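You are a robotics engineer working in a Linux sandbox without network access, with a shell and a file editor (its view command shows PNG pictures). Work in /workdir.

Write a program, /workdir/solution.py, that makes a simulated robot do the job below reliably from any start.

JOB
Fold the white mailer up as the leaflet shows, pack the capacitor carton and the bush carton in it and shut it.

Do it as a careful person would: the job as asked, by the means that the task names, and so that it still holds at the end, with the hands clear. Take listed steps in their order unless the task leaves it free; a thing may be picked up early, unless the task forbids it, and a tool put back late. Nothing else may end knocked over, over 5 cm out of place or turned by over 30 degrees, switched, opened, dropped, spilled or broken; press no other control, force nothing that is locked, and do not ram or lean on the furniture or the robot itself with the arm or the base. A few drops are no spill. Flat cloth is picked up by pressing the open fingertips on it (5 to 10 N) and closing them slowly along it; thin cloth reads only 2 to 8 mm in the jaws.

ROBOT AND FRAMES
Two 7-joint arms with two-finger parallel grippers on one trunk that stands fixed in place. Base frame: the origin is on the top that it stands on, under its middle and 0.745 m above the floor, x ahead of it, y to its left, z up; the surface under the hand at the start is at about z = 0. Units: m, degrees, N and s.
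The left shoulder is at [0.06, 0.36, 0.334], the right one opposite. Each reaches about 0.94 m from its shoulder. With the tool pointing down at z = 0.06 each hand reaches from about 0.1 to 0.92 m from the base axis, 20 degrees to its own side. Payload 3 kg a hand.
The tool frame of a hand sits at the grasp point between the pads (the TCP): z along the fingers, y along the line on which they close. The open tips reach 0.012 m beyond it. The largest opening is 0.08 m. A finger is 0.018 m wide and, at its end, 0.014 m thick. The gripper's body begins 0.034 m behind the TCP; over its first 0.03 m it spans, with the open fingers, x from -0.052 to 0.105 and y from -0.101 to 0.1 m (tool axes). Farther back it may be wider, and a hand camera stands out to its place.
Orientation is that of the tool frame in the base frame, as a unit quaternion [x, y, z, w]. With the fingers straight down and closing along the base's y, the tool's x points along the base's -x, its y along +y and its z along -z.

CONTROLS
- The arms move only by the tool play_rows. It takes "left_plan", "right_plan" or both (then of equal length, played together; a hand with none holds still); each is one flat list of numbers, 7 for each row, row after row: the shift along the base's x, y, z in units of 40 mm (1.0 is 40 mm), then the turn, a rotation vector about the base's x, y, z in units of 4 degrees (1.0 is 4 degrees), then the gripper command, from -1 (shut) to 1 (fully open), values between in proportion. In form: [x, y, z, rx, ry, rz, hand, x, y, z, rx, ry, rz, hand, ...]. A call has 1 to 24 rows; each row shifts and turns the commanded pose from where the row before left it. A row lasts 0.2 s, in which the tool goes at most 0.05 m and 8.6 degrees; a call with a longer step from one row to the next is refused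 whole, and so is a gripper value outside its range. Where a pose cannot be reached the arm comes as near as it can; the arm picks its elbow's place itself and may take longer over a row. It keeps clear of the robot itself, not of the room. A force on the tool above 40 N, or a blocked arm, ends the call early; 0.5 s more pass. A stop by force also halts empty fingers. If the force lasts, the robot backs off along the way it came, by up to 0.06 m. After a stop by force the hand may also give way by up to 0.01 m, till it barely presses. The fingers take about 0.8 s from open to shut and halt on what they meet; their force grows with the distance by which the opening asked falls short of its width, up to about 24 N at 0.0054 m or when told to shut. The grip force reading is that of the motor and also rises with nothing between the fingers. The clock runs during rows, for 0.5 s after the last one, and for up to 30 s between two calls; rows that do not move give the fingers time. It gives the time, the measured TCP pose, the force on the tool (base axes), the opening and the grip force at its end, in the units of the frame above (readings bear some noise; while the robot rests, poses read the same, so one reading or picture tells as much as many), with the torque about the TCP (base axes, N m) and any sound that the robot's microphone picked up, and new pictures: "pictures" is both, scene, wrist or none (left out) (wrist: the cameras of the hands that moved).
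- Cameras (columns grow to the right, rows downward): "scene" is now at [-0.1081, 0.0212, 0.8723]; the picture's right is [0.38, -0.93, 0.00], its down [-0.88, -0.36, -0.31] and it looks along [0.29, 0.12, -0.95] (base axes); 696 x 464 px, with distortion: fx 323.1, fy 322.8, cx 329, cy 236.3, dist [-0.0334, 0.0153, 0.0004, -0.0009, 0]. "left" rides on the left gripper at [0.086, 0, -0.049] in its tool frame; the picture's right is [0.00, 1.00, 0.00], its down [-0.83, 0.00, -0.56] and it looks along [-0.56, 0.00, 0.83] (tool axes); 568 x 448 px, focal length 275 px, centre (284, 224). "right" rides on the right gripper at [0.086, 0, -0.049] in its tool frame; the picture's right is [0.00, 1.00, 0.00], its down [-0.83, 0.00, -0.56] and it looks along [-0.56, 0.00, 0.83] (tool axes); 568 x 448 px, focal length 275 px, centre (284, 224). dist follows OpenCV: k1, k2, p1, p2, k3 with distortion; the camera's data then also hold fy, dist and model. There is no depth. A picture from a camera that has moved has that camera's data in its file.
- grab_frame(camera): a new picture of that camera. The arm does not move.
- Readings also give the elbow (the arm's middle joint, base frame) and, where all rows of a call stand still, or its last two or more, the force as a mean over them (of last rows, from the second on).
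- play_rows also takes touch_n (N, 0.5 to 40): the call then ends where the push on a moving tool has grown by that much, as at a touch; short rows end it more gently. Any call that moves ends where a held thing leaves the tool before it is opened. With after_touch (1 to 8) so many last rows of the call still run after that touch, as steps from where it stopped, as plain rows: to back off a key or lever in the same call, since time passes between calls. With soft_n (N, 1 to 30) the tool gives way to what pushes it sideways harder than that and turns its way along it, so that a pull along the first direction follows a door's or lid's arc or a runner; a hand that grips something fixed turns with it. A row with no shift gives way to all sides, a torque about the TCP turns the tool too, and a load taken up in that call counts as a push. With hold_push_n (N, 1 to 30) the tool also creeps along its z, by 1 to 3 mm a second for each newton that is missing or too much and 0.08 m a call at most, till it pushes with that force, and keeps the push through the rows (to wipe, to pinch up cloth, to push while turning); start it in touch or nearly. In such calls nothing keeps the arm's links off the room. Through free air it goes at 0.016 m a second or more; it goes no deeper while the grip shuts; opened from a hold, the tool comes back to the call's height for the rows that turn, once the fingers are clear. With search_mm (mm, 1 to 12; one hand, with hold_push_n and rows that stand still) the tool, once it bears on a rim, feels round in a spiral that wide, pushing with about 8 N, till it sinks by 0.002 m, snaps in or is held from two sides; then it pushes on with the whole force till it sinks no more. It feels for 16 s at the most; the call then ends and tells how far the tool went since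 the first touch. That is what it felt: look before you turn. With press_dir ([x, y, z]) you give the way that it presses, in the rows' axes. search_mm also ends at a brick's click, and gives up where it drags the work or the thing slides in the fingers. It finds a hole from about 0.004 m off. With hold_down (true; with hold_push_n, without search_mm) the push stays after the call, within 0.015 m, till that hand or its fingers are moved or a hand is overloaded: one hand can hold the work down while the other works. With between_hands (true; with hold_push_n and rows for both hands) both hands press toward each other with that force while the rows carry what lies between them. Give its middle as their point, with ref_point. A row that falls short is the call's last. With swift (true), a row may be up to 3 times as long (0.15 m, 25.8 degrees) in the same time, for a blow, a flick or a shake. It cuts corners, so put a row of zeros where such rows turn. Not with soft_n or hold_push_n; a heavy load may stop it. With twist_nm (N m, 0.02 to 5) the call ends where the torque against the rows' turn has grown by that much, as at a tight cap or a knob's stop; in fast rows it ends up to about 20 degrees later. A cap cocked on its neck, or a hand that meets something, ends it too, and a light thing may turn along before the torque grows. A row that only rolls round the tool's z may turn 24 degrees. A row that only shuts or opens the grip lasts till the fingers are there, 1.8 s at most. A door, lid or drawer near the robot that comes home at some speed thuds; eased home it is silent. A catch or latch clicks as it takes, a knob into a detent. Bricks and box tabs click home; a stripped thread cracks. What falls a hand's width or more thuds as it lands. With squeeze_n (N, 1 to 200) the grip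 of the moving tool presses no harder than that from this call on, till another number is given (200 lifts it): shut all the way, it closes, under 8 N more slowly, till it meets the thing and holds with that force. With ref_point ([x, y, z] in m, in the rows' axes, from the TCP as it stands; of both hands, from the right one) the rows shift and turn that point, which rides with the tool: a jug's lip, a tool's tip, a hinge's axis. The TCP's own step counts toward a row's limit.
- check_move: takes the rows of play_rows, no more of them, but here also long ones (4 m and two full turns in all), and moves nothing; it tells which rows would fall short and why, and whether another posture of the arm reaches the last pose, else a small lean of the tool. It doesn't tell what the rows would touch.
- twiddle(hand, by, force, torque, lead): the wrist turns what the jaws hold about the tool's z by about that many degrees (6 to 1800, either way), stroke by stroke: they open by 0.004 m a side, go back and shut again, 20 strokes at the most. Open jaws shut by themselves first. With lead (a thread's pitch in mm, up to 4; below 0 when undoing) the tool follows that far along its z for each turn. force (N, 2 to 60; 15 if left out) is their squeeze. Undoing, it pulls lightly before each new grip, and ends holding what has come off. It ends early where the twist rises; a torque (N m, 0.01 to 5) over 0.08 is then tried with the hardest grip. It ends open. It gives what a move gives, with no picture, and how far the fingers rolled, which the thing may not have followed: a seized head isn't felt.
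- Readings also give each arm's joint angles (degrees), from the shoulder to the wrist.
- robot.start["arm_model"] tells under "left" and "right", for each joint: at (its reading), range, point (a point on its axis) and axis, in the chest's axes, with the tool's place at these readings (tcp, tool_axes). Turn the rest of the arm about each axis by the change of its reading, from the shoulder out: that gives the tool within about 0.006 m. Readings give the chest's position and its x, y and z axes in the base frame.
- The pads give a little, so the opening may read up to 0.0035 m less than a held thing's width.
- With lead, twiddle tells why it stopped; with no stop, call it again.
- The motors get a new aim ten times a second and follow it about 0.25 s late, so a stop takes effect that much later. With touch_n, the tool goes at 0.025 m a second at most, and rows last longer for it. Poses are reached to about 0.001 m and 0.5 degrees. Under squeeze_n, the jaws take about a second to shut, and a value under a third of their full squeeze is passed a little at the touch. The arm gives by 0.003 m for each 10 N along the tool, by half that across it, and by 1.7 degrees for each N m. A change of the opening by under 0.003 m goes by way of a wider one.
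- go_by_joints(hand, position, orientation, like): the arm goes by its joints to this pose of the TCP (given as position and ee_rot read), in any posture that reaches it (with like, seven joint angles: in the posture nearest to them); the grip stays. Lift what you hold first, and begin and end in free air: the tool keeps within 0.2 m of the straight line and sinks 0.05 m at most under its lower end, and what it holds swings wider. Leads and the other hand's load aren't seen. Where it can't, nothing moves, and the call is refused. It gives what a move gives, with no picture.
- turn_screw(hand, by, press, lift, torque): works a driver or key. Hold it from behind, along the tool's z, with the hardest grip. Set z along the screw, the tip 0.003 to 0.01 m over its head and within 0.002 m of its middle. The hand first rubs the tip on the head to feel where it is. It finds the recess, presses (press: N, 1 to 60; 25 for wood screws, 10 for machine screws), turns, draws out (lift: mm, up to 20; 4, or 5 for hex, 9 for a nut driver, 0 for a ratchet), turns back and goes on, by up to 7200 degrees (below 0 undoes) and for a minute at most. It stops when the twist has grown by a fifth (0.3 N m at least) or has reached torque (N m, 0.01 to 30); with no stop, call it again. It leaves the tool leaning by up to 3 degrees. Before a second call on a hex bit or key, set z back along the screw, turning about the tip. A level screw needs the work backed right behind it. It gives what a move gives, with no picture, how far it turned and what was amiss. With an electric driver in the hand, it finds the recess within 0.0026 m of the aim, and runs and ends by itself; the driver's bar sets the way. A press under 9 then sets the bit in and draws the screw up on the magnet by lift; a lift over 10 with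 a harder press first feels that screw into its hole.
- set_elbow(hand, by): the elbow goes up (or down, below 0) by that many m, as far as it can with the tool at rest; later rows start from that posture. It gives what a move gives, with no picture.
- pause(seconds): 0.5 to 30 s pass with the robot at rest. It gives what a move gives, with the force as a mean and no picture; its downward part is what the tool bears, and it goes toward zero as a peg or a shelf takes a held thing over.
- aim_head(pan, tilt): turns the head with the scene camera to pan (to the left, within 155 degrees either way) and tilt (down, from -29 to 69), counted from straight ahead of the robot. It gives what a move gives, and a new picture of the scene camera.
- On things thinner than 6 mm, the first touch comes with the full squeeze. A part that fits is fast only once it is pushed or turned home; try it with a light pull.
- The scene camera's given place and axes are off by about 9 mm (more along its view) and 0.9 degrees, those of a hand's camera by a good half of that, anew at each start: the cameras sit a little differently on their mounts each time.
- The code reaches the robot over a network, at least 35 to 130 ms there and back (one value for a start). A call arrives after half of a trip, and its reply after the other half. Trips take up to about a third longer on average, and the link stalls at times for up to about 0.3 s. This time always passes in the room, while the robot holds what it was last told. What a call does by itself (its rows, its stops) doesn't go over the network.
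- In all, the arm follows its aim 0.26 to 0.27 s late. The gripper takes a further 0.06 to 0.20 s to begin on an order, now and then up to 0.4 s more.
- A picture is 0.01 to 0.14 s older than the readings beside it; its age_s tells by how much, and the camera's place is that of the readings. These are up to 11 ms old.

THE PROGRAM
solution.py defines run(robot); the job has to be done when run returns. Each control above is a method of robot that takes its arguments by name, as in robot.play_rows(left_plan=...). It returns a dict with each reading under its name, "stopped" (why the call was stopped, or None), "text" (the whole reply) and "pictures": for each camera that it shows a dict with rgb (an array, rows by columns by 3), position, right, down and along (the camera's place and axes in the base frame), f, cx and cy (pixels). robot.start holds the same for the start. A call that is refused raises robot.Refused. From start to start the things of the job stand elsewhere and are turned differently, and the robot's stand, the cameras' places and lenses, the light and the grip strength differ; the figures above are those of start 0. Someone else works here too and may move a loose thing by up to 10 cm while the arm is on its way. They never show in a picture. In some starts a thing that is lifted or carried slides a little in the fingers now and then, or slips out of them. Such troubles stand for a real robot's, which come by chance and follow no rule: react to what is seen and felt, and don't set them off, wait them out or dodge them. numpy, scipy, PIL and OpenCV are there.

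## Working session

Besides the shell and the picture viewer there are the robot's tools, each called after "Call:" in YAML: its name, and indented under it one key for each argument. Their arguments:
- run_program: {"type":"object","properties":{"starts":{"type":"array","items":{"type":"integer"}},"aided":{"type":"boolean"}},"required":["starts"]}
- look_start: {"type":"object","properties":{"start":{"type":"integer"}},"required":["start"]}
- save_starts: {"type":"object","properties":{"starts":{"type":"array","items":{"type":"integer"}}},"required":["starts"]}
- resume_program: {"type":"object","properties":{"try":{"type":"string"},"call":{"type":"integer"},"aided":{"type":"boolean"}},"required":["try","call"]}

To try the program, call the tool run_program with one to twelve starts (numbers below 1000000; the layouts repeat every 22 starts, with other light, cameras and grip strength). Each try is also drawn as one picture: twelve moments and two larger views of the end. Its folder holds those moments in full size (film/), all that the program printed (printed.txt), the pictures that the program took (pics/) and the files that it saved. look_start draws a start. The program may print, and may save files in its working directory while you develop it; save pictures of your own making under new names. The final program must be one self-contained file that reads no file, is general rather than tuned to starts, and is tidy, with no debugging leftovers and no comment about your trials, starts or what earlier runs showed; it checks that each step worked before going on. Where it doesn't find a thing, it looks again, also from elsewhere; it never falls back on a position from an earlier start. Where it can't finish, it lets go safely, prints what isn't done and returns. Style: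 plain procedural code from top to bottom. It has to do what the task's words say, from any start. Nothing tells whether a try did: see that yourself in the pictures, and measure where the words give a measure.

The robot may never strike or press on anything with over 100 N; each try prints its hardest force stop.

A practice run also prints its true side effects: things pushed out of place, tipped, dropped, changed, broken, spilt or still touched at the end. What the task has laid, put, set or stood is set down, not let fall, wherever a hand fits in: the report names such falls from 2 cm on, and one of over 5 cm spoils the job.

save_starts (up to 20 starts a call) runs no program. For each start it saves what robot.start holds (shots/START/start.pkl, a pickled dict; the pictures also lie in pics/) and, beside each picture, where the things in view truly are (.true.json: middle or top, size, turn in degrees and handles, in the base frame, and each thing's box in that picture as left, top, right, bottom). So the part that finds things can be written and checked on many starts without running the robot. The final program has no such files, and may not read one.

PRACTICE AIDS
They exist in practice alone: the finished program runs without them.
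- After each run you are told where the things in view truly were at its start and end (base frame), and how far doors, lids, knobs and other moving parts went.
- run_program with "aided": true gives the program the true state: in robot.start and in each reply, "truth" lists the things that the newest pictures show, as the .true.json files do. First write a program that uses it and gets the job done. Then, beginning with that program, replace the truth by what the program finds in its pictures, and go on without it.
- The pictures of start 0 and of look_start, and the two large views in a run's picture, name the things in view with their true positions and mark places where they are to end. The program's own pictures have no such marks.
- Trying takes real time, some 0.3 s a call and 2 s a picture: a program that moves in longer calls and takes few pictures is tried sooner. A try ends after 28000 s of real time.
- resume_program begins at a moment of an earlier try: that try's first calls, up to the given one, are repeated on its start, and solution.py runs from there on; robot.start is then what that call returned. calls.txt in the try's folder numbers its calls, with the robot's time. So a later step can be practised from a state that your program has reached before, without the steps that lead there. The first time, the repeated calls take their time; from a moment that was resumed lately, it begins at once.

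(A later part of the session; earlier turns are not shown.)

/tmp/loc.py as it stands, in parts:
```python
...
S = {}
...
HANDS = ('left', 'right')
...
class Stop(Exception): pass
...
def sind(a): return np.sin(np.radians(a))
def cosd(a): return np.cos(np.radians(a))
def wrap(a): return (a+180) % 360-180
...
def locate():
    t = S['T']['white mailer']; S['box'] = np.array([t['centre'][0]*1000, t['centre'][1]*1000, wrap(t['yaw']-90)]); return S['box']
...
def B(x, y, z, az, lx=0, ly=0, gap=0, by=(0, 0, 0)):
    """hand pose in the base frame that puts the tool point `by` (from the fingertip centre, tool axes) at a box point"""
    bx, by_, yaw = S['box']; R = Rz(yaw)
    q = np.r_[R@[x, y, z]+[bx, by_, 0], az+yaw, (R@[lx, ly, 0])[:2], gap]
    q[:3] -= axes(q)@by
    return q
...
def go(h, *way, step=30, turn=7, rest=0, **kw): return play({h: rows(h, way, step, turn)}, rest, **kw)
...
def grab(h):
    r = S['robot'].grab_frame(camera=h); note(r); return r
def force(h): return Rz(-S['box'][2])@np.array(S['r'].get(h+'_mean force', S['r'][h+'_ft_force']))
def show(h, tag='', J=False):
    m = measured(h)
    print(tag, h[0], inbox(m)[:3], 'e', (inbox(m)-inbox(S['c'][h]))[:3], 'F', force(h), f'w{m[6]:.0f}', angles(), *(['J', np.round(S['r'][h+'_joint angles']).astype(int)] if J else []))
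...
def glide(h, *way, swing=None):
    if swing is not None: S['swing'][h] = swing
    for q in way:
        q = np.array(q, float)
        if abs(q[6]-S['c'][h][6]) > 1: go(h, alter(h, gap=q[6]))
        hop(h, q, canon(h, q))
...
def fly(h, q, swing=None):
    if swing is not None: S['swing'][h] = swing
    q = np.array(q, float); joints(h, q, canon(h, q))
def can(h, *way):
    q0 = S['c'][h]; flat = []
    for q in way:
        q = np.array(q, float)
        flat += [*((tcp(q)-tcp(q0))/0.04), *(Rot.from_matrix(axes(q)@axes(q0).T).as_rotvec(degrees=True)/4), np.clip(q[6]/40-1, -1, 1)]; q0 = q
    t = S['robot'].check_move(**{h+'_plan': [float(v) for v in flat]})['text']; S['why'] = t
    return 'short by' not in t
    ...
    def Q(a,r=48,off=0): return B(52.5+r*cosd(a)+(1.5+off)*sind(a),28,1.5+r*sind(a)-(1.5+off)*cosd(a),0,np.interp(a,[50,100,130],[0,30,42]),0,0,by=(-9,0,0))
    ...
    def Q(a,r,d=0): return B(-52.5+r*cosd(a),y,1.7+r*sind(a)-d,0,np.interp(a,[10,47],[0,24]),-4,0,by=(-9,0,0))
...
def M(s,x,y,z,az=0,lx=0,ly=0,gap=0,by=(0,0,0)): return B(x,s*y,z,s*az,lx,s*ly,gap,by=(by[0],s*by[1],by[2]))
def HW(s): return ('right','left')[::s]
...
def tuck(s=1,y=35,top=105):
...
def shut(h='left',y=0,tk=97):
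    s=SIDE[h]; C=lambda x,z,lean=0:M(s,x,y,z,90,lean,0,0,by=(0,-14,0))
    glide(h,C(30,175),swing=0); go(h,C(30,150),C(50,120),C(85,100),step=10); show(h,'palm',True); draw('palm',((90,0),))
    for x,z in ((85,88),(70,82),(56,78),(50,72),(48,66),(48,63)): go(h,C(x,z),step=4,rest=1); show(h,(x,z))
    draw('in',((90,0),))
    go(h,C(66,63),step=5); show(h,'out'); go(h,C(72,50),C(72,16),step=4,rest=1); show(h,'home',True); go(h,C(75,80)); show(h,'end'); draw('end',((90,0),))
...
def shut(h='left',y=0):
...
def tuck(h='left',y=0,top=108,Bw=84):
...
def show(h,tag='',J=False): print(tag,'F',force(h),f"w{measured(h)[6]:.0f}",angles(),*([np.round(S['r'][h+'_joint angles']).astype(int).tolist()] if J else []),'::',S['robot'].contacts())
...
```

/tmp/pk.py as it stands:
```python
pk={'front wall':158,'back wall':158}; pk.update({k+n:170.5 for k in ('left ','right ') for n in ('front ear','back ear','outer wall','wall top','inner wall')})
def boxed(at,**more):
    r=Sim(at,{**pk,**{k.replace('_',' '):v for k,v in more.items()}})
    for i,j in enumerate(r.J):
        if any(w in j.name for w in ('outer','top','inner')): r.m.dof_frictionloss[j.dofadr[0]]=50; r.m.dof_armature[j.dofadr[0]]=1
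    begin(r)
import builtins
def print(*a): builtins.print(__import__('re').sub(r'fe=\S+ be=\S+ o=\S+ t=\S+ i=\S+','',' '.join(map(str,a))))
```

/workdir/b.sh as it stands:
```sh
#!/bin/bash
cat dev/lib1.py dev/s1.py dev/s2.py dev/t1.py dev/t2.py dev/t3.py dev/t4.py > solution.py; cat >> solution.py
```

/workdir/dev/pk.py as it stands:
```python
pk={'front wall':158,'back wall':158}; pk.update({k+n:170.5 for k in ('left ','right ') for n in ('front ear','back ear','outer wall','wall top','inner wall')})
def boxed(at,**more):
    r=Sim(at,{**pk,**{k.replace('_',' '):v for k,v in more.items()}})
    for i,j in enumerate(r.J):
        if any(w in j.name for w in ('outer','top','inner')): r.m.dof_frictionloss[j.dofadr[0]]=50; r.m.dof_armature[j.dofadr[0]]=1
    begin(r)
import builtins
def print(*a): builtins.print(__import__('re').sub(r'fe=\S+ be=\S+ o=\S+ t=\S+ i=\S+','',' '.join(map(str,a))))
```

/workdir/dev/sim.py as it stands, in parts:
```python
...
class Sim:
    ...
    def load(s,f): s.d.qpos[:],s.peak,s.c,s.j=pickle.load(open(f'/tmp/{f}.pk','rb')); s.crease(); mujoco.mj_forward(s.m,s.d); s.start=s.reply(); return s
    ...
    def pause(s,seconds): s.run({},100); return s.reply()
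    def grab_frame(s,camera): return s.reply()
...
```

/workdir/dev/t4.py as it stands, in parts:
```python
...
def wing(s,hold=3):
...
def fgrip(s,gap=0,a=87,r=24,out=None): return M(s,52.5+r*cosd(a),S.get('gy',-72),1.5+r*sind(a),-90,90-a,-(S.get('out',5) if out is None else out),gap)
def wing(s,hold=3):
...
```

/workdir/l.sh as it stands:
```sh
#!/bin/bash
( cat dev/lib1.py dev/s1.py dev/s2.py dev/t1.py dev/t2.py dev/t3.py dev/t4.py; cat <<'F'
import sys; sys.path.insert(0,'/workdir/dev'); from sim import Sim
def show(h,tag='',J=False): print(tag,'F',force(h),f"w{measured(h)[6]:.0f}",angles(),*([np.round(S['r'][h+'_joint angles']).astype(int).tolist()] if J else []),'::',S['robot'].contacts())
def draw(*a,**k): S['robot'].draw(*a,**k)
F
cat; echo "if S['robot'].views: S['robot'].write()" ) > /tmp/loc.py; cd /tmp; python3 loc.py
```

```bash
cd /workdir; python3 - <<'E'
import json,glob,numpy as np
for s in range(22):
    T={}
    for f in sorted(glob.glob(f'shots/{s}/pics/*.true.json')):
        d=json.load(open(f)); d=d if isinstance(d,list) else d.get('things',d)
        for t in d: T[t['name']]=t
    if s==0: print([k for k in T if 'mailer ' not in k]); print(T.get('capacitor carton'))
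    o=f'{s:2d} '
    m=T['white mailer']; o+=f"M {m['centre'][0]*1000:4.0f} {m['centre'][1]*1000:4.0f} {(m['yaw']-90+180)%360-180:4.0f} |"
    for k in T:
        if 'carton' in k:
            c=np.array(T[k]['centre'])*1000; o+=f" {k[:4]} {c[0]:4.0f} {c[1]:4.0f} y{T[k]['yaw']%180:3.0f} rR {np.hypot(c[0]-60,c[1]+360):3.0f} rL {np.hypot(c[0]-60,c[1]-360):4.0f} |"
    print(o)
E
```

```text
['white mailer', 'capacitor carton', 'bush carton', 'yellow t-shirt', 'switch base leaflet', 'green shorts']
{'name': 'capacitor carton', 'centre': [0.035, 0.228, 0.009], 'size': [0.062, 0.04, 0.018], 'yaw': -47.0, 'tilt': 0, 'foot_top_z': [0.0, 0.018], 'box': [267, 258, 294, 280]}
 0 M  190  -55   21 | capa   35  228 y133 rR 589 rL  134 | bush  170  215 y 51 rR 585 rL  182 |
 1 M  283 -330   33 | capa  134 -583 y126 rR 235 rL  946 | bush  171 -707 y 13 rR 364 rL 1073 |
 2 M  250 -258   35 | capa  358 -537 y131 rR 347 rL  945 | bush  259 -539 y119 rR 268 rL  921 |
 3 M  186  -77   72 | capa   96  127 y 58 rR 488 rL  236 | bush  183  126 y136 rR 501 rL  264 |
 4 M  132  -86 -179 | capa  167  244 y111 rR 613 rL  158 | bush  210  151 y109 rR 533 rL  257 |
 5 M  169  -24   69 | capa   13  199 y 98 rR 561 rL  168 | bush  138  209 y 47 rR 574 rL  170 |
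 6 M  195 -129   55 | capa  130  210 y 10 rR 574 rL  166 | bush   24  174 y154 rR 535 rL  189 |
 7 M  199 -273  -10 | capa  285 -654 y165 rR 370 rL 1039 | bush  132 -670 y 44 rR 318 rL 1033 |
 8 M  209 -199   10 | capa  313 -525 y 23 rR 302 rL  920 | bush  312 -661 y  1 rR 393 rL 1052 |
 9 M  198 -287    3 | capa  329 -519 y109 rR 312 rL  919 | bush  195 -678 y 37 rR 345 rL 1047 |
10 M  234 -220   26 | capa  280 -698 y  9 rR 403 rL 1081 | bush  238 -570 y 25 rR 275 rL  947 |
11 M  244 -288  -58 | capa  289 -556 y143 rR 301 rL  944 | bush  200 -568 y  6 rR 251 rL  939 |
12 M  208 -271  -25 | capa  236 -744 y 19 rR 422 rL 1118 | bush  184 -593 y 14 rR 264 rL  961 |
13 M  221 -276  -29 | capa  145 -562 y 86 rR 219 rL  926 | bush  279 -517 y 41 rR 269 rL  904 |
14 M  283 -330   -7 | capa  321 -609 y109 rR 361 rL 1004 | bush  257 -694 y 16 rR 388 rL 1072 |
15 M  279 -248  -24 | capa  313 -474 y 36 rR 277 rL  872 | bush  214 -675 y173 rR 351 rL 1046 |
16 M  184  -14  104 | capa   56  179 y145 rR 539 rL  181 | bush  140  196 y 85 rR 562 rL  182 |
17 M  231 -269   29 | capa  282 -594 y 35 rR 323 rL  979 | bush  251 -683 y106 rR 375 rL 1060 |
18 M  211 -292  -12 | capa  172 -611 y  8 rR 275 rL  977 | bush  182 -751 y166 rR 410 rL 1118 |
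19 M  183  -98   42 | capa   38  157 y  6 rR 517 rL  204 | bush  143  163 y113 rR 530 rL  214 |
20 M  292 -315   15 | capa  239 -620 y155 rR 316 rL  996 | bush  384 -581 y 69 rR 392 rL  995 |
21 M  212  -83   56 | capa  122  206 y 59 rR 569 rL  166 | bush   25  169 y 49 rR 530 rL  194 |
```

```bash
cd /workdir; cat >> dev/t4.py <<'E'
def take(s,swing=-30):
    H,h=HW(s)
    glide(H,fgrip(s,50,86,r=100),fgrip(s,50,86,r=62),swing=swing); go(H,fgrip(s,36,86),step=15); go(H,fgrip(s,0,86),fgrip(s),rest=3); show(H,'took',True)
E
for cfg in "-40,0,(240,-65,0)" "-40,20,(240,-65,0)" "-36,0,(235,-85,-10)"; do echo "== $cfg"; ./l.sh <<E | sed 's/[a-z]*\/.walltop:...//g; s/ F \[[^]]*\]//; s/tilt 0//'
exec(open('/tmp/pk.py').read())
gy,sw,at=$cfg
boxed(at,left_lid_wing=175)
S['gy']=gy; S['out']=0; take(1,sw); wing(1)
E
done
```

```text
== -40,0,(240,-65,0)
took w3 F=87 B=82 w=92 @[239.8 -65.3   1.5] -0  [28, 14, 15, 162, -11, 7, -36] :: R.bulge/tuckflap:0.2 !~r:2
behind w80 F=87 B=82 w=92 @[239.8 -65.3   1.5] -0  [102, -8, -40, 163, 15, 30, -46] ::  !Lpole:-33 !~l:1
90 w50 F=87 B=84 lid=-3 tuck=-3 w=90 w=92 @[240.3 -65.3   1.6] -0  [103, 3, -46, 152, 45, 39, -99] :: L.fin-/+wing:2.8 R.bulge/tuckflap:2.3 !gap18L.bodyR.block
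again w-0 F=87 B=83 lid=-1 tuck=-1 w=48 w=92 @[240.  -65.3   1.5] -0  [99, -3, -46, 158, 31, 49, -152] :: L.body/R.wrist:2.3 R.bulge/tuckflap:0.9 !gap-0L.bodyR.wrist !Lpole:7
120 w60 F=87 B=80 tuck=-1 w=115 w=92 @[238.9 -66.8   2.2] 1  [99, 4, -45, 154, 51, 49, -175] :: L.fin+/+wing:2.2 !gap18L.bodyR.wrist
160 w80 F=87 B=80 lid=-6 tuck=-1 w=149 w=92 @[238.5 -66.6   2.2] 1 tilt 1 [101, 4, -43, 155, 58, 47, -177] ::  !gap16L.bodyR.wrist
rest w80 F=87 B=80 tuck=-1 w=85 w=92 @[239.9 -65.8   1.5] 0  [97, -1, -49, 156, 35, 48, -160] ::  !gap16L.bodyR.wrist
== -40,20,(240,-65,0)
took w3 F=87 B=82 w=92 @[239.9 -65.3   1.5] -0  [66, 14, -12, 160, 34, 9, -69] ::  !~r:2
behind w80 F=87 B=82 w=92 @[239.9 -65.3   1.5] -0  [102, -8, -40, 163, 15, 30, -46] ::  !Lpole:-33 !gap9L.blockR.bulge !~l:1
90 w50 F=87 B=85 lid=-3 tuck=-3 w=89 w=92 @[240.1 -65.5   1.7] -0  [103, 3, -46, 152, 45, 39, -99] :: L.fin-/+wing:2.7 R.bulge/tuckflap:2.5 !gap18L.blockR.bulge
again w-0 F=87 B=84 lid=-1 tuck=-1 w=48 w=92 @[239.9 -65.4   1.5] -0  [99, -3, -46, 158, 31, 49, -152] :: L.body/R.wrist:1.2 R.bulge/tuckflap:0.7 !gap-0L.bodyR.wrist !Lpole:7
120 w60 F=87 B=80 tuck=-1 w=115 w=92 @[238.9 -66.8   2.2] 1  [99, 4, -45, 154, 51, 49, -175] :: L.fin+/+wing:2.2 !gap-2L.bodyR.bulge
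160 w80 F=87 B=80 lid=-6 tuck=-1 w=149 w=92 @[238.6 -66.6   2.3] 1 tilt 1 [101, 4, -43, 155, 58, 47, -177] ::  !gap-16L.bodyR.bulge
rest w80 F=87 B=80 tuck=-1 w=85 w=92 @[239.9 -65.7   1.5] 0  [97, -1, -49, 156, 35, 48, -160] ::  !gap-16L.bodyR.bulge
== -36,0,(235,-85,-10)
took w3 F=87 B=82 w=92 @[234.8 -85.3   1.5] -10  [10, 14, 24, 165, -36, 6, -10] ::  !~r:3
behind w80 F=87 B=82 w=92 @[234.8 -85.3   1.5] -10  [119, -5, -57, 158, 13, 34, -55] ::  !Lpole:-38 !~l:2
90 w50 F=89 B=91 lid=3 w=76 w=92 @[234.3 -86.1   5. ] -10 tilt 2 [110, 11, -53, 145, 45, 47, -107] :: L.fin-/+wing:3.5 R.body/lid:2.5   !gap17L.bodyR.block
again w-0 F=87 B=89 w=41 w=92 @[234.9 -85.4   1.5] -10  [103, 4, -50, 150, 30, 56, -160] :: L.body/R.wrist:5.0 R.body/lid:0.9   !gap-0L.bodyR.wrist
120 w60 F=87 B=80 w=114 w=92 @[233.4 -86.7   2.4] -9 tilt 1 [100, 10, -46, 147, 48, 56, -180] :: L.fin+/+wing:2.5 !gap14L.bodyR.wrist
160 w80 F=87 B=80 lid=-6 w=149 w=92 @[233.2 -86.5   2.2] -9  [101, 9, -44, 148, 52, 54, -181] ::  !gap12L.bodyR.wrist
rest w80 F=87 B=80 w=85 w=92 @[234.8 -85.8   1.5] -10  [100, 8, -51, 147, 35, 55, -169] ::  !gap12L.bodyR.wrist
```

```bash
cd /workdir; cat >> dev/t4.py <<'E'
def tgrip(s,gap=0,z=168,x=-57): return M(s,x,S.get('ty',-10),z,-90,0,0,gap)
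def ttake(s,swing=-20):
    H,h=HW(s)
    glide(H,tgrip(s,70,230),swing=swing); go(H,tgrip(s,70),step=15); go(H,tgrip(s),rest=3); show(H,'took',True)
E
for cfg in "-10,-20,(245,-25,0)" "-30,-20,(245,-25,0)"; do echo "== $cfg"; ./l.sh <<E | sed 's/[a-z]*\/.walltop:...//g; s/ F \[[^]]*\]//; s/tilt 0//'
exec(open('/tmp/pk.py').read())
gy,sw,at=$cfg
boxed(at,left_lid_wing=175); fly('left',[250,120,200,60,0,0,80]); show('left')
S['ty']=gy; ttake(1,sw); wing(1)
E
done
```

```text
== -10,-20,(245,-25,0)
 w80 F=83 B=83 w=92 @[245.  -25.    1.5] -0  :: 
took w-0 F=83 B=89 tuck=-1 w=92 @[238.8 -25.    2.5] -0 tilt 1 [75, -19, -8, 164, -5, 34, -18] :: R.body/tuckflap:6.8 R.tip+/tuckflap:10.1 R.tip-/tuckflap:8.2 !Rpole:-5
behind w80 F=83 B=89 tuck=-1 w=92 @[240.2 -25.    2.4] 0 tilt 1 [81, -12, -24, 168, 14, 31, -49] :: L.block/tuckflap:1.1 R.tip+/tuckflap:6.8 R.tip-/tuckflap:6.7 !~l:1
90 w50 F=83 B=88 tuck=2 w=77 w=92 @[246.  -34.4   3.4] -0 tilt 1 [86, -2, -33, 157, 39, 37, -99] :: L.block/tuckflap:2.0 L.fin-/+wing:4.7 R.body/tuckflap:17.7 R.fin+/tuckflap:13.0 R.fin-/tuckflap:7.6 R.tip+/tuckflap:20.8 R.tip-/tuckflap:22.6 !gap-10L.bulgeR.wrist
again w-0 F=83 B=89 lid=1 w=42 w=92 @[239.4 -29.4   2.3] 0 tilt 1 [83, -8, -36, 162, 25, 49, -153] :: R.body/tuckflap:12.3 R.tip+/tuckflap:17.2 R.tip-/tuckflap:16.0 !gap-10L.bulgeR.wrist !Lpole:-13
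120 w60 F=83 B=91 lid=2 tuck=-2 w=113 w=92 @[234.6 -38.1   3.5] -0 tilt 1 [86, -1, -38, 159, 46, 47, -175] :: L.fin+/+wing:7.1 R.body/tuckflap:17.8 R.tip+/tuckflap:17.1 R.tip-/tuckflap:18.3 !Lpole:-8 !gap11L.bodyR.body
160 w80 F=83 B=91 lid=5 tuck=-5 w=172 w=92 @[222.6 -35.9   3.1] 0 tilt 2 [88, -1, -36, 160, 52, 45, -178] :: R.body/tuckflap:21.7 R.tip+/tuckflap:19.2 R.tip-/tuckflap:17.5   !Lpole:-6 !gap3L.bulgeR.wrist
rest w80 F=84 B=90 tuck=-1 w=99 w=92 @[238.4 -36.5   2.3] 0 tilt 1 [82, -5, -40, 160, 29, 47, -161] :: R.body/tuckflap:8.6 R.tip+/tuckflap:22.1 R.tip-/tuckflap:19.6   !gap3L.bulgeR.wrist !Lpole:-28
== -30,-20,(245,-25,0)
 w80 F=83 B=83 w=92 @[245.  -25.    1.5] -0  :: 
took w-0 F=83 B=89 tuck=-1 w=92 @[239.8 -25.    2.4] -0 tilt 1 [73, -22, -7, 168, -5, 34, -20] :: R.tip+/tuckflap:10.2 R.tip-/tuckflap:9.7 !Rpole:-13
behind w80 F=83 B=89 tuck=-1 w=92 @[238.8 -25.    2.4] 0 tilt 1 [81, -12, -24, 168, 14, 31, -49] :: R.body/tuckflap:7.3 R.tip+/tuckflap:8.9 R.tip-/tuckflap:10.6 !~l:1
90 w50 F=83 B=85 lid=1 tuck=5 w=73 w=92 @[252.5 -36.2   3.2] -0 tilt 1 [86, -2, -33, 157, 39, 37, -99] :: L.block/tuckflap:1.0 L.fin-/+wing:6.3 R.body/tuckflap:14.2 R.fin+/tuckflap:15.4 R.fin-/tuckflap:9.6 R.tip+/tuckflap:24.2 R.tip-/tuckflap:29.6 !gap9L.bulgeR.wrist
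again w-0 F=83 B=89 w=40 w=92 @[239.9 -32.    2.5] -0 tilt 1 [83, -8, -36, 162, 25, 49, -153] :: R.body/tuckflap:12.4 R.tip+/tuckflap:18.9 R.tip-/tuckflap:15.7 !gap9L.bulgeR.wrist !Lpole:-13
120 w60 F=83 B=91 lid=2 tuck=-3 w=105 w=92 @[233.2 -40.8   3.2] 0 tilt 1 [86, -1, -38, 159, 46, 47, -175] :: L.fin+/+wing:8.4 R.body/tuckflap:18.0 R.tip+/tuckflap:18.5 R.tip-/tuckflap:15.5   !Lpole:-8 !gap27L.bodyR.block
160 w80 F=83 B=91 lid=6 tuck=-9 w=169 w=92 @[221.5 -39.8   3. ] 0 tilt 2 [88, -1, -36, 160, 52, 45, -178] :: R.body/tuckflap:14.6 R.tip+/tuckflap:22.1 R.tip-/tuckflap:23.9   !Lpole:-6 !gap15L.bodyR.block
rest w80 F=83 B=89 lid=1 w=97 w=92 @[239.4 -40.4   2.4] 0 tilt 1 [82, -5, -40, 160, 29, 47, -161] :: R.body/tuckflap:7.8 R.tip+/tuckflap:20.7 R.tip-/tuckflap:22.1   !Lpole:-28 !gap15L.bodyR.block
```

```bash
cd /workdir; cat >> dev/t4.py <<'E'
def fgrip(s,gap=0,a=87,r=None,out=None):
    r=r or S.get('gr',24); return M(s,52.5+r*cosd(a),S.get('gy',-72),1.5+r*sind(a),-90,90-a,-(S.get('out',5) if out is None else out),gap)
def wing(s,hold=3):
    H,h=HW(s); P=lambda x,y,az,lx,ly,gap,z=118:M(s,x,y,z,az,lx,ly,gap,by=(0,-gap/2,0)); Q=lambda x,y,az,lx,ly,gap,z=112:M(s,x,y,z,az,lx,ly,gap,by=(0,gap/2,0))
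    glide(h,P(-84,118,85,14,0,80,150),P(-88,118,85,14,0,80),swing=0); show(h,'behind',True)
    go(h,P(-52,116,88,16,3,80),P(-36,108,82,20,5,80),P(-26,96,72,22,8,60),P(-22,85,62,22,10,50),step=10,rest=1); show(h,'90',True)
    go(h,P(-22,108,55,26,8,50),P(8,125,30,30,8,50,130),P(3,138,5,30,8,0,130),Q(-46,140,0,32,8,0)); show(h,'again',True)
    go(h,Q(-44,118,0,33,8,0),Q(-30,90,-5,33,10,30),Q(-32,70,-5,33,13,60),step=10,rest=1); show(h,'120',True)
    go(h,Q(-42,54,-5,33,15,80),Q(-52,48,-5,33,15,80),step=6,rest=1); show(h,'160',True)
    S['robot'].pause(seconds=hold)
    go(h,Q(-38,56,-5,33,15,80),Q(-20,80,-5,33,10,80),Q(-12,100,0,25,5,80),step=10,rest=1); show(h,'rest',True)
E
for cfg in "-42,-30,(235,-65,0)" ; do echo "== $cfg"; ./l.sh <<E | sed 's/[a-z]*\/.walltop:...//g; s/ F \[[^]]*\]//; s/tilt 0//'
exec(open('/tmp/pk.py').read())
gy,sw,at=$cfg
boxed(at,left_lid_wing=175); fly('left',[250,120,200,60,0,0,80]); show('left')
S['gy']=gy; S['out']=0; S['gr']=42; take(1,sw); wing(1)
E
done
./b.sh <<'E'
def thing(n):
    t=S['T'][n]; return np.array(t['centre'])*1000,t['yaw']
def main():
    S['gy']=-64; S['c']['right'][6]=36
    go('left',fgrip(-1,30),rest=1); go('left',fgrip(-1,30,r=80)); glide('left',[330,200,200,70,0,0,80],[400,330,250,70,0,0,80],swing=0); show('left','park',True)
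    h='right'; locate(); glide(h,B(40,-20,150,0,gap=80)); 
    for n,c,yaw,y in (('capacitor carton',(35,228),-47,27),('bush carton',(170,215),51,-27)):
        P=lambda z,g=70:np.array([*c,z,yaw,0,0,g])
        glide(h,[290,60,245,0,0,0,70]); 
        for q in (P(245),P(130)):
            try: fly(h,q); show(h,'above',True)
            except S['robot'].Refused as e: print(e); raise Stop
        grab(h); c,_=thing(n); c=c[:2]; print(c)
        go(h,P(30),P(9),step=20); show(h,'down',True); go(h,P(9,0),rest=3,squeeze_n=12); f0=force(h); show(h,'grip'); go(h,P(130,0),rest=3); show(h,'up',True)
        fly(h,P(245,0)); fly(h,[290,60,245,0,0,0,0]); glide(h,B(20,y,130,0)); grab(h); locate()
        go(h,B(3,y,90,0),B(3,y,30,0),step=20); go(h,B(3,y,16,0),step=3,rest=2); show(h,'in',True); go(h,B(3,y,16,0,gap=48),rest=3); go(h,B(3,y,90,0,gap=48),B(20,y,150,0,gap=70)); grab(h); print(thing(n))
    S['robot'].grab_frame(camera='scene')
E
```

```text
== -42,-30,(235,-65,0)
 w80 F=83 B=83 w=92 @[235.  -65.    1.5] -0  :: 
took w3 F=87 B=83 w=92 @[234.9 -65.2   1.5] -0  [-4, 13, 42, 162, -33, 13, -21] ::  !~r:5
behind w80 F=87 B=83 w=92 @[234.9 -65.2   1.5] -0  [102, -8, -39, 163, 15, 30, -45] ::  !~l:1
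90 w50 F=89 B=91 lid=2 w=78 w=92 @[234.5 -66.    4.7] 0 tilt 2 [103, 3, -45, 152, 45, 38, -99] :: L.fin-/+wing:3.4 R.body/lid:2.1   !gap13L.bodyR.block
again w-0 F=87 B=91 lid=1 w=42 w=92 @[235.1 -65.    1.5] -0  [101, -7, -49, 162, 37, 44, -159] :: R.body/lid:1.0   !gap8L.bodyR.block !Lpole:2
120 w60 F=87 B=80 w=113 w=92 @[233.4 -66.4   3.5] 1 tilt 1 [103, 3, -49, 155, 53, 48, -176] :: L.fin+/+wing:3.2 R.body/lid:0.2   !gap21L.bodyR.wrist
160 w80 F=87 B=80 lid=-7 w=148 w=92 @[233.1 -66.2   2.9] 1 tilt 1 [105, 3, -47, 155, 60, 46, -179] ::  !gap13L.bodyR.body
rest w80 F=87 B=80 w=85 w=92 @[235.  -65.5   1.6] 0  [101, -6, -50, 160, 29, 39, -153] ::  !gap12L.bodyR.body
```

Call:
resume_program:
  try: "089_start0"
  call: 217
  aided: true

```text
start 0: the program ran to its end; ended at 461 s after 14 calls; force stops 0; side effects: none; picture: runs/093_start0/film.png
truly, at the start (base frame, m): white mailer middle [0.19, -0.055, 0.002], turned 111.0 degrees; capacitor carton middle [0.035, 0.228, 0.009], turned -47.0 degrees; white mailer inside top [0.187, -0.057, 0.003], turned 111.0 degrees; bush carton middle [0.17, 0.215, 0.009], turned -129.0 degrees; mailer leaflet middle [0.495, -0.199, 0.133], turned -80.0 degrees; yellow t-shirt middle [0.311, 0.308, 0.032], its own corners (two of the hem, then the upper outer ends) [[0.29, 0.365, 0.001], [0.337, 0.315, 0.001], [0.301, 0.202, 0.004], [0.275, 0.28, 0.001]], the middle of its top edge [0.278, 0.293, 0.059], 18% lying open; switch base leaflet middle [0.579, 0.662, 0.468], turned -90.0 degrees; green shorts middle [0.601, 0.264, 0.031], its own corners (two of the hem, then the upper outer ends) [[0.638, 0.233, 0.001], [0.675, 0.33, 0.002], [0.484, 0.33, 0.002], [0.559, 0.211, 0.002]], the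 middle of its top edge [0.5, 0.178, 0.001], 22% lying open; white mailer left front ear middle [0.304, -0.127, 0.002], turned to -0.0 degrees (shut 90.0, open 0.0); white mailer front wall middle [0.267, -0.026, 0.002], turned to 0.0 degrees (shut 90.0, open 0.0); white mailer right front ear middle [0.227, 0.075, 0.002], turned to -0.0 degrees (shut 90.0, open 0.0); white mailer left outer wall middle [0.233, -0.165, 0.002], turned to -0.0 degrees (shut 90.0, open 0.0); white mailer left wall top middle [0.245, -0.196, 0.002], turned to 0.0 degrees (shut 90.0, open 0.0); white mailer left inner wall middle [0.256, -0.226, 0.002], turned to 0.0 degrees (shut 90.0, open 0.0)
truly, at the end (base frame, m): white mailer middle [0.224, 0.009, 0.002], turned 102.0 degrees; capacitor carton middle [0.035, 0.228, 0.009], turned -47.0 degrees; white mailer inside top [0.22, 0.008, 0.003], turned 102.0 degrees; bush carton middle [0.17, 0.215, 0.009], turned -129.0 degrees; white mailer tuck flap middle [0.148, -0.007, 0.187], turned to -0.0 degrees (shut 90.0, open 0.0); white mailer lid middle [0.158, -0.004, 0.111], turned to -0.8 degrees (shut 90.0, open 0.0); white mailer right lid wing middle [0.138, 0.092, 0.111], turned to -0.5 degrees (shut 90.0, open 0.0); white mailer right wall top middle [0.206, 0.093, 0.061], turned to 77.4 degrees (shut 90.0, open 0.0); white mailer front wall middle [0.277, 0.021, 0.031], turned to 86.5 degrees (shut 90.0, open 0.0); white mailer right front ear middle [0.237, 0.099, 0.031], turned to 89.4 degrees (shut 90.0, open 0.0); white mailer right inner wall middle [0.207, 0.089, 0.033], turned to 101.7 degrees (shut 90.0, open 0.0); white mailer left wall top middle [0.241, -0.074, 0.061], turned to 76.1 degrees (shut 90.0, open 0.0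); white mailer right outer wall middle [0.205, 0.096, 0.031], turned to 89.6 degrees (shut 90.0, open 0.0); white mailer left lid wing middle [0.179, -0.101, 0.111], turned to -0.5 degrees (shut 90.0, open 0.0); yellow t-shirt middle [0.311, 0.308, 0.032], its own corners (two of the hem, then the upper outer ends) [[0.29, 0.365, 0.001], [0.337, 0.315, 0.001], [0.301, 0.202, 0.004], [0.275, 0.28, 0.001]], the middle of its top edge [0.278, 0.293, 0.059], 18% lying open; white mailer left front ear middle [0.272, -0.068, 0.031], turned to 89.4 degrees (shut 90.0, open 0.0)
truly, parts that move: white mailer left front ear turns from 90 (shut) to 0 (open) degrees: -0 at the start, -0 to 89.4 on the way, 89.4 at the end; white mailer front wall turns from 90 (shut) to 0 (open) degrees: 0 at the start, 0 to 86.5 on the way, 86.5 at the end; white mailer right front ear turns from 90 (shut) to 0 (open) degrees: -0 at the start, -0 to 89.4 on the way, 89.4 at the end; white mailer left outer wall turns from 90 (shut) to 0 (open) degrees: -0 at the start, -0 to 89.6 on the way, 89.6 at the end; white mailer left wall top turns from 90 (shut) to 0 (open) degrees: 0 at the start, 0 to 76.1 on the way, 76.1 at the end; white mailer left inner wall turns from 90 (shut) to 0 (open) degrees: 0 at the start, 0 to 103 on the way, 103 at the end; white mailer right inner wall turns from 90 (shut) to 0 (open) degrees: 101.7 at the start, 101.7 to 101.7 on the way, 101.7 at the end; white mailer right outer wall turns from 90 (shut) to 0 (open) degrees: 89.6 at the start, 89.6 to 89.6 on the way, 89.6 at the end
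park l [238.9 277.1 250.3] e [-0.  -0.3  0.3] F [ 0.  -0.8  0. ] w80 F=86 B=83 lid=-1 @[224.   9.   2.] 12 tilt 0 J [   6  -32   -1  161   -1   51 -104]
it found no way there; nothing moved
```

```bash
cd /workdir; ./b.sh <<'E'
def main():
    seen=set()
    for c in ((35,228,133),(170,215,51),(13,199,98),(24,174,154),(25,169,49),(38,157,6),(122,206,59),(167,244,111),(134,-583,126),(145,-562,86),(200,-568,6)):
        o=f'{c}: '
        for h in HANDS[c[1]<0:]:
            o+=' '+h[0]+':'
            for k in range(4):
                az=wrap(c[2]+90*k-S['c'][h][3])+S['c'][h][3]
                for z in (9,100):
                    can(h,[c[0],c[1],z,az,0,0,70]); t=S['why']
                    key=''.join(x for x in t if not x.isdigit() and x not in '-.')
                    if key not in seen and len(seen)<7: seen.add(key); print(h,c,k,z,t[:420])
                    o+='Y' if 'short by' not in t else 'p' if 'another posture of the arm reaches' in t.lower() or 'go_by_joints' in t else '.'
                o+=' '
        print(o)
E
```

```text
(no output)
```

Call:
run_program:
  starts: [0]
  aided: true

```text
start 0: the program ran to its end; ended at 7 s after 153 calls; force stops 0; side effects: none; picture: runs/094_start0/film.png
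truly, at the start (base frame, m): white mailer middle [0.19, -0.055, 0.002], turned 111.0 degrees; capacitor carton middle [0.035, 0.228, 0.009], turned -47.0 degrees; white mailer inside top [0.187, -0.057, 0.003], turned 111.0 degrees; bush carton middle [0.17, 0.215, 0.009], turned -129.0 degrees; mailer leaflet middle [0.495, -0.199, 0.133], turned -80.0 degrees; yellow t-shirt middle [0.311, 0.308, 0.032], its own corners (two of the hem, then the upper outer ends) [[0.29, 0.365, 0.001], [0.337, 0.315, 0.001], [0.301, 0.202, 0.004], [0.275, 0.28, 0.001]], the middle of its top edge [0.278, 0.293, 0.059], 18% lying open; switch base leaflet middle [0.579, 0.662, 0.468], turned -90.0 degrees; green shorts middle [0.601, 0.264, 0.031], its own corners (two of the hem, then the upper outer ends) [[0.638, 0.233, 0.001], [0.675, 0.33, 0.002], [0.484, 0.33, 0.002], [0.559, 0.211, 0.002]], the middle of its top edge [0.5, 0.178, 0.001], 22% lying open; white mailer left front ear middle [0.304, -0.127, 0.002], turned to -0.0 degrees (shut 90.0, open 0.0); white mailer front wall middle [0.267, -0.026, 0.002], turned to 0.0 degrees (shut 90.0, open 0.0); white mailer right front ear middle [0.227, 0.075, 0.002], turned to -0.0 degrees (shut 90.0, open 0.0); white mailer left outer wall middle [0.233, -0.165, 0.002], turned to -0.0 degrees (shut 90.0, open 0.0); white mailer left wall top middle [0.245, -0.196, 0.002], turned to 0.0 degrees (shut 90.0, open 0.0); white mailer left inner wall middle [0.256, -0.226, 0.002], turned to 0.0 degrees (shut 90.0, open 0.0)
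truly, at the end (base frame, m): white mailer middle [0.19, -0.055, 0.002], turned 111.0 degrees; capacitor carton middle [0.035, 0.228, 0.009], turned -47.0 degrees; white mailer inside top [0.187, -0.057, 0.003], turned 111.0 degrees; bush carton middle [0.17, 0.215, 0.009], turned -129.0 degrees; mailer leaflet middle [0.495, -0.199, 0.133], turned -80.0 degrees; yellow t-shirt middle [0.311, 0.308, 0.032], its own corners (two of the hem, then the upper outer ends) [[0.29, 0.365, 0.001], [0.337, 0.315, 0.001], [0.301, 0.202, 0.004], [0.275, 0.28, 0.001]], the middle of its top edge [0.278, 0.293, 0.059], 18% lying open; switch base leaflet middle [0.579, 0.662, 0.468], turned -90.0 degrees; green shorts middle [0.601, 0.264, 0.031], its own corners (two of the hem, then the upper outer ends) [[0.638, 0.233, 0.001], [0.675, 0.33, 0.002], [0.484, 0.33, 0.002], [0.559, 0.211, 0.002]], the middle of its top edge [0.5, 0.178, 0.001], 22% lying open; white mailer left front ear middle [0.304, -0.127, 0.002], turned to -0.0 degrees (shut 90.0, open 0.0); white mailer front wall middle [0.267, -0.026, 0.002], turned to 0.0 degrees (shut 90.0, open 0.0); white mailer right front ear middle [0.227, 0.075, 0.002], turned to -0.0 degrees (shut 90.0, open 0.0); white mailer left outer wall middle [0.233, -0.165, 0.002], turned to -0.0 degrees (shut 90.0, open 0.0); white mailer left wall top middle [0.245, -0.196, 0.002], turned to 0.0 degrees (shut 90.0, open 0.0); white mailer left inner wall middle [0.256, -0.226, 0.002], turned to 0.0 degrees (shut 90.0, open 0.0)
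truly, parts that move: white mailer left front ear turns from 90 (shut) to 0 (open) degrees: -0 at the start, -0 to -0 on the way, -0 at the end; white mailer front wall turns from 90 (shut) to 0 (open) degrees: 0 at the start, 0 to 0 on the way, 0 at the end; white mailer right front ear turns from 90 (shut) to 0 (open) degrees: -0 at the start, -0 to -0 on the way, -0 at the end; white mailer left outer wall turns from 90 (shut) to 0 (open) degrees: -0 at the start, -0 to -0 on the way, -0 at the end; white mailer left wall top turns from 90 (shut) to 0 (open) degrees: 0 at the start, 0 to 0 on the way, 0 at the end; white mailer left inner wall turns from 90 (shut) to 0 (open) degrees: 0 at the start, 0 to 0 on the way, 0 at the end
left (35, 228, 133) 0 9 left hand would fall short: row 1 (row 1: joint 4 at its end (1 is at the shoulder); short by 0.337 m and 30.0 degrees; no clear posture reaches the last pose from here)
left (35, 228, 133) 0 100 left hand would fall short: row 1 (row 1: joint 2, 4 at its end (1 is at the shoulder); short by 0.282 m and 28.0 degrees; no clear posture reaches the last pose from here)
left (35, 228, 133) 2 9 left hand would fall short: row 1 (row 1: the arm would meet the robot's body; short by 0.335 m and 84.0 degrees; no clear posture reaches the last pose from here)
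right (35, 228, 133) 0 9 right hand would fall short: row 1 (row 1: the arm would meet the robot's body; short by 0.108 m and 9.0 degrees; no clear posture reaches the last pose from here)
right (35, 228, 133) 0 100 right hand would fall short: row 1 (row 1: the arm would meet the other arm; short by 0.098 m and 8.0 degrees; no clear posture reaches the last pose from here)
right (35, 228, 133) 1 100 right hand would fall short: row 1 (row 1: the arm would meet the other arm; short by 0.098 m and 8.0 degrees; no clear posture reaches the last pose from here; it does with the tool turned by [22.0, 20.0, 0.0] degrees about the base axes)
(35, 228, 133):  l:.. .. .. ..  r:.. .. .. .. 
left (170, 215, 51) 0 9 left hand would fall short: row 1 (row 1: the arm would meet the robot's body; short by 0.231 m and 68.0 degrees; no clear posture reaches the last pose from here; it does with the tool turned by [19.0, 23.0, 0.0] degrees about the base axes)
(170, 215, 51):  l:.. .p .. pp  r:.. .Y .. YY 
(13, 199, 98):  l:.p .. pp ..  r:.. .. Y. .. 
(24, 174, 154):  l:.. pp .. .p  r:.. Y. .. .. 
(25, 169, 49):  l:pp pp pp pp  r:p. p. YY p. 
(38, 157, 6):  l:pp .p pp pp  r:pp .p pY YY 
(122, 206, 59):  l:.. .p .. pp  r:.. .. .. .. 
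(167, 244, 111):  l:.. .. .p ..  r:.. .. YY .. 
(134, -583, 126):  r:pp pp pp pp 
(145, -562, 86):  r:pp pp pp pp 
(200, -568, 6):  r:pp pp pp pp
```

```bash
cd /workdir
./b.sh <<'E'
def main():
    fly('left',[420,250,240,60,0,0,80]); h='right'
    for sw in (0,-30):
      fly(h,[200,80,200,-50,0,0,80],swing=sw); show(h,'',True)
      for c in ((35,228,133),(170,215,51),(13,199,98),(24,174,154),(25,169,49),(122,206,59),(167,244,111),(56,179,145)):
        o=f'{c}: '; away=np.degrees(np.arctan2(c[1]-360,c[0]-60))
        for az in sorted([away+wrap(c[2]+90*k-away) for k in range(4)],key=lambda a:abs(a-away))[:2]:
            o+=f' az{az:.0f}({az-away:.0f}) '
            for lean in (0,12,24):
                P=lambda z:[c[0],c[1],z,az,lean*cosd(az),lean*sind(az),80]
                can(h,P(70),P(8)); t=S['why']
                o+='Y' if 'short by' not in t else 'p' if 'no clear posture' not in t else '.'
        print(o)
E
```

```text
(no output)
```

Call:
run_program:
  starts: [0]
  aided: true

```text
start 0: the program ran to its end; ended at 13 s after 100 calls; force stops 0; side effects: none; picture: runs/095_start0/film.png
truly, at the start (base frame, m): white mailer middle [0.19, -0.055, 0.002], turned 111.0 degrees; capacitor carton middle [0.035, 0.228, 0.009], turned -47.0 degrees; white mailer inside top [0.187, -0.057, 0.003], turned 111.0 degrees; bush carton middle [0.17, 0.215, 0.009], turned -129.0 degrees; mailer leaflet middle [0.495, -0.199, 0.133], turned -80.0 degrees; yellow t-shirt middle [0.311, 0.308, 0.032], its own corners (two of the hem, then the upper outer ends) [[0.29, 0.365, 0.001], [0.337, 0.315, 0.001], [0.301, 0.202, 0.004], [0.275, 0.28, 0.001]], the middle of its top edge [0.278, 0.293, 0.059], 18% lying open; switch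 base leaflet middle [0.579, 0.662, 0.468], turned -90.0 degrees; green shorts middle [0.601, 0.264, 0.031], its own corners (two of the hem, then the upper outer ends) [[0.638, 0.233, 0.001], [0.675, 0.33, 0.002], [0.484, 0.33, 0.002], [0.559, 0.211, 0.002]], the middle of its top edge [0.5, 0.178, 0.001], 22% lying open; white mailer left front ear middle [0.304, -0.127, 0.002], turned to -0.0 degrees (shut 90.0, open 0.0); white mailer front wall middle [0.267, -0.026, 0.002], turned to 0.0 degrees (shut 90.0, open 0.0); white mailer right front ear middle [0.227, 0.075, 0.002], turned to -0.0 degrees (shut 90.0, open 0.0); white mailer left outer wall middle [0.233, -0.165, 0.002], turned to -0.0 degrees (shut 90.0, open 0.0); white mailer left wall top middle [0.245, -0.196, 0.002], turned to 0.0 degrees (shut 90.0, open 0.0); white mailer left inner wall middle [0.256, -0.226, 0.002], turned to 0.0 degrees (shut 90.0, open 0.0)
truly, at the end (base frame, m): white mailer middle [0.19, -0.055, 0.002], turned 111.0 degrees; capacitor carton middle [0.035, 0.228, 0.009], turned -47.0 degrees; white mailer inside top [0.187, -0.057, 0.003], turned 111.0 degrees; bush carton middle [0.17, 0.215, 0.009], turned -129.0 degrees; white mailer right front ear middle [0.227, 0.075, 0.002], turned to -0.0 degrees (shut 90.0, open 0.0); white mailer right outer wall middle [0.148, 0.055, 0.002], turned to -0.0 degrees (shut 90.0, open 0.0); white mailer right wall top middle [0.136, 0.086, 0.002], turned to 0.0 degrees (shut 90.0, open 0.0); white mailer right inner wall middle [0.125, 0.116, 0.002], turned to 0.0 degrees (shut 90.0, open 0.0); white mailer front wall middle [0.267, -0.026, 0.002], turned to 0.0 degrees (shut 90.0, open 0.0); yellow t-shirt middle [0.311, 0.308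, 0.032], its own corners (two of the hem, then the upper outer ends) [[0.29, 0.365, 0.001], [0.337, 0.315, 0.001], [0.301, 0.202, 0.004], [0.275, 0.28, 0.001]], the middle of its top edge [0.278, 0.293, 0.059], 18% lying open; white mailer right back ear middle [0.076, 0.017, 0.002], turned to 0.0 degrees (shut 90.0, open 0.0); white mailer back wall middle [0.114, -0.085, 0.002], turned to -0.0 degrees (shut 90.0, open 0.0); green shorts middle [0.601, 0.264, 0.031], its own corners (two of the hem, then the upper outer ends) [[0.638, 0.233, 0.001], [0.675, 0.33, 0.002], [0.484, 0.33, 0.002], [0.559, 0.211, 0.002]], the middle of its top edge [0.5, 0.178, 0.001], 22% lying open; white mailer right lid wing middle [0.003, -0.022, 0.002], turned to 0.0 degrees (shut 90.0, open 0.0); white mailer left outer wall middle [0.233, -0.165, 0.002], turned to -0.0 degrees (shut 90.0, open 0.0); white mailer lid middle [0.039, -0.113, 0.002], turned to -0.0 degrees (shut 90.0, open 0.0)
truly, parts that move: white mailer left front ear turns from 90 (shut) to 0 (open) degrees: -0 at the start, -0 to -0 on the way, -0 at the end; white mailer front wall turns from 90 (shut) to 0 (open) degrees: 0 at the start, 0 to 0 on the way, 0 at the end; white mailer right front ear turns from 90 (shut) to 0 (open) degrees: -0 at the start, -0 to -0 on the way, -0 at the end; white mailer left outer wall turns from 90 (shut) to 0 (open) degrees: -0 at the start, -0 to -0 on the way, -0 at the end; white mailer left wall top turns from 90 (shut) to 0 (open) degrees: 0 at the start, 0 to 0 on the way, 0 at the end; white mailer left inner wall turns from 90 (shut) to 0 (open) degrees: 0 at the start, 0 to 0 on the way, 0 at the end; white mailer right inner wall turns from 90 (shut) to 0 (open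) degrees: 0 at the start, 0 to 0 on the way, 0 at the end; white mailer right wall top turns from 90 (shut) to 0 (open) degrees: 0 at the start, 0 to 0 on the way, 0 at the end
 r [ 57.2 123.1 200.3] e [-0.5  0.6  0.3] F [-0.4 -1.1  1. ] w80  @[190. -55.   2.] 21 tilt 0 J [ 68  -4   5 143   0  41 -58]
(35, 228, 133):  az-137(-36) ... az-47(54) ...
(170, 215, 51):  az-39(14) YYY az-129(-76) ...
(13, 199, 98):  az-82(24) ppY az-172(-66) ...
(24, 174, 154):  az-116(-15) p.. az-26(75) ..Y
(25, 169, 49):  az-131(-31) ppp az-41(59) YpY
(122, 206, 59):  az-31(37) YYY az-121(-53) .YY
(167, 244, 111):  az-69(-22) .YY az21(68) ...
(56, 179, 145):  az-125(-34) pYY az-35(56) .YY
 r [ 57.8 122.3 200.4] e [ 0.1 -0.1  0.4] F [-0.3 -0.3 -0.6] w80  @[190. -55.   2.] 21 tilt 0 J [119  -6 -47 143  -7  41 -52]
(35, 228, 133):  az-137(-36) ... az-47(54) ...
(170, 215, 51):  az-39(14) YYY az-129(-76) ...
(13, 199, 98):  az-82(24) ppY az-172(-66) ...
(24, 174, 154):  az-116(-15) p.. az-26(75) ..Y
(25, 169, 49):  az-131(-31) ppp az-41(59) YpY
(122, 206, 59):  az-31(37) YYY az-121(-53) .pY
(167, 244, 111):  az-69(-22) .YY az21(68) ...
(56, 179, 145):  az-125(-34) pYY az-35(56) .YY
```

```bash
cd /workdir; ./b.sh <<'E'
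def main():
    h='right'
    for c in ((35,228,133),(24,174,154),(13,199,98)):
        for az in (-55,-70,-85,-100):
            o=f'{c} az{az}: '
            for d in (-85,-55,-30):
              o+=f' d{d}:'
              for lean in (10,20,30):
                P=lambda z:[c[0]+z*sind(lean)*cosd(d),c[1]+z*sind(lean)*sind(d),8+z,az,lean*cosd(d),lean*sind(d),80]
                can(h,P(50),P(0)); t=S['why']
                o+='Y' if 'short by' not in t else 'p' if 'no clear posture' not in t else '.'
              if 'short by' in t: o+=t.split('short by ')[-1][2:5]
            print(o)
E
```

```text
(no output)
```

Call:
resume_program:
  try: "095_start0"
  call: 3
  aided: true

```text
start 0: the program ran to its end; ended at 12 s after 109 calls; force stops 0; side effects: none; picture: runs/096_start0/film.png
truly, at the start (base frame, m): white mailer middle [0.19, -0.055, 0.002], turned 111.0 degrees; capacitor carton middle [0.035, 0.228, 0.009], turned -47.0 degrees; white mailer inside top [0.187, -0.057, 0.003], turned 111.0 degrees; bush carton middle [0.17, 0.215, 0.009], turned -129.0 degrees; mailer leaflet middle [0.495, -0.199, 0.133], turned -80.0 degrees; yellow t-shirt middle [0.311, 0.308, 0.032], its own corners (two of the hem, then the upper outer ends) [[0.29, 0.365, 0.001], [0.337, 0.315, 0.001], [0.301, 0.202, 0.004], [0.275, 0.28, 0.001]], the middle of its top edge [0.278, 0.293, 0.059], 18% lying open; switch base leaflet middle [0.579, 0.662, 0.468], turned -90.0 degrees; green shorts middle [0.601, 0.264, 0.031], its own corners (two of the hem, then the upper outer ends) [[0.638, 0.233, 0.001], [0.675, 0.33, 0.002], [0.484, 0.33, 0.002], [0.559, 0.211, 0.002]], the middle of its top edge [0.5, 0.178, 0.001], 22% lying open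; white mailer left front ear middle [0.304, -0.127, 0.002], turned to -0.0 degrees (shut 90.0, open 0.0); white mailer front wall middle [0.267, -0.026, 0.002], turned to 0.0 degrees (shut 90.0, open 0.0); white mailer right front ear middle [0.227, 0.075, 0.002], turned to -0.0 degrees (shut 90.0, open 0.0); white mailer left outer wall middle [0.233, -0.165, 0.002], turned to -0.0 degrees (shut 90.0, open 0.0); white mailer left wall top middle [0.245, -0.196, 0.002], turned to 0.0 degrees (shut 90.0, open 0.0); white mailer left inner wall middle [0.256, -0.226, 0.002], turned to 0.0 degrees (shut 90.0, open 0.0)
truly, at the end (base frame, m): white mailer middle [0.19, -0.055, 0.002], turned 111.0 degrees; capacitor carton middle [0.035, 0.228, 0.009], turned -47.0 degrees; white mailer inside top [0.187, -0.057, 0.003], turned 111.0 degrees; bush carton middle [0.17, 0.215, 0.009], turned -129.0 degrees; white mailer right front ear middle [0.227, 0.075, 0.002], turned to -0.0 degrees (shut 90.0, open 0.0); white mailer right outer wall middle [0.148, 0.055, 0.002], turned to -0.0 degrees (shut 90.0, open 0.0); white mailer right wall top middle [0.136, 0.086, 0.002], turned to 0.0 degrees (shut 90.0, open 0.0); white mailer right inner wall middle [0.125, 0.116, 0.002], turned to 0.0 degrees (shut 90.0, open 0.0); white mailer front wall middle [0.267, -0.026, 0.002], turned to 0.0 degrees (shut 90.0, open 0.0); yellow t-shirt middle [0.311, 0.308, 0.032], its own corners (two of the hem, then the upper outer ends) [[0.29, 0.365, 0.001], [0.337, 0.315, 0.001], [0.301, 0.202, 0.004], [0.275, 0.28, 0.001]], the middle of its top edge [0.278, 0.293, 0.059], 18% lying open; white mailer right back ear middle [0.076, 0.017, 0.002], turned to 0.0 degrees (shut 90.0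, open 0.0); white mailer back wall middle [0.114, -0.085, 0.002], turned to -0.0 degrees (shut 90.0, open 0.0); green shorts middle [0.601, 0.264, 0.031], its own corners (two of the hem, then the upper outer ends) [[0.638, 0.233, 0.001], [0.675, 0.33, 0.002], [0.484, 0.33, 0.002], [0.559, 0.211, 0.002]], the middle of its top edge [0.5, 0.178, 0.001], 22% lying open; white mailer right lid wing middle [0.003, -0.022, 0.002], turned to 0.0 degrees (shut 90.0, open 0.0); white mailer left outer wall middle [0.233, -0.165, 0.002], turned to -0.0 degrees (shut 90.0, open 0.0); white mailer lid middle [0.039, -0.113, 0.002], turned to -0.0 degrees (shut 90.0, open 0.0)
truly, parts that move: white mailer left front ear turns from 90 (shut) to 0 (open) degrees: -0 at the start, -0 to -0 on the way, -0 at the end; white mailer front wall turns from 90 (shut) to 0 (open) degrees: 0 at the start, 0 to 0 on the way, 0 at the end; white mailer right front ear turns from 90 (shut) to 0 (open) degrees: -0 at the start, -0 to -0 on the way, -0 at the end; white mailer left outer wall turns from 90 (shut) to 0 (open) degrees: -0 at the start, -0 to -0 on the way, -0 at the end; white mailer left wall top turns from 90 (shut) to 0 (open) degrees: 0 at the start, 0 to 0 on the way, 0 at the end; white mailer left inner wall turns from 90 (shut) to 0 (open) degrees: 0 at the start, 0 to 0 on the way, 0 at the end; white mailer right inner wall turns from 90 (shut) to 0 (open) degrees: 0 at the start, 0 to 0 on the way, 0 at the end; white mailer right wall top turns from 90 (shut) to 0 (open) degrees: 0 at the start, 0 to 0 on the way, 0 at the end
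(35, 228, 133) az-55:  d-85:..Y d-55:..Y d-30:...015
(35, 228, 133) az-70:  d-85:.Yp012 d-55:..Y d-30:...025
(35, 228, 133) az-85:  d-85:.Yp02  d-55:..Y d-30:...023
(35, 228, 133) az-100:  d-85:.pp021 d-55:..Y d-30:...035
(24, 174, 154) az-55:  d-85:pYp045 d-55:ppY d-30:YYY
(24, 174, 154) az-70:  d-85:pYp032 d-55:ppY d-30:YYY
(24, 174, 154) az-85:  d-85:p..049 d-55:ppY d-30:YYY
(24, 174, 154) az-100:  d-85:p..055 d-55:p..02  d-30:YYY
(13, 199, 98) az-55:  d-85:pYp055 d-55:.YY d-30:.YY
(13, 199, 98) az-70:  d-85:pYp036 d-55:pYY d-30:YYY
(13, 199, 98) az-85:  d-85:pYp052 d-55:pYY d-30:YYY
(13, 199, 98) az-100:  d-85:pYp056 d-55:pYY d-30:YYY
```

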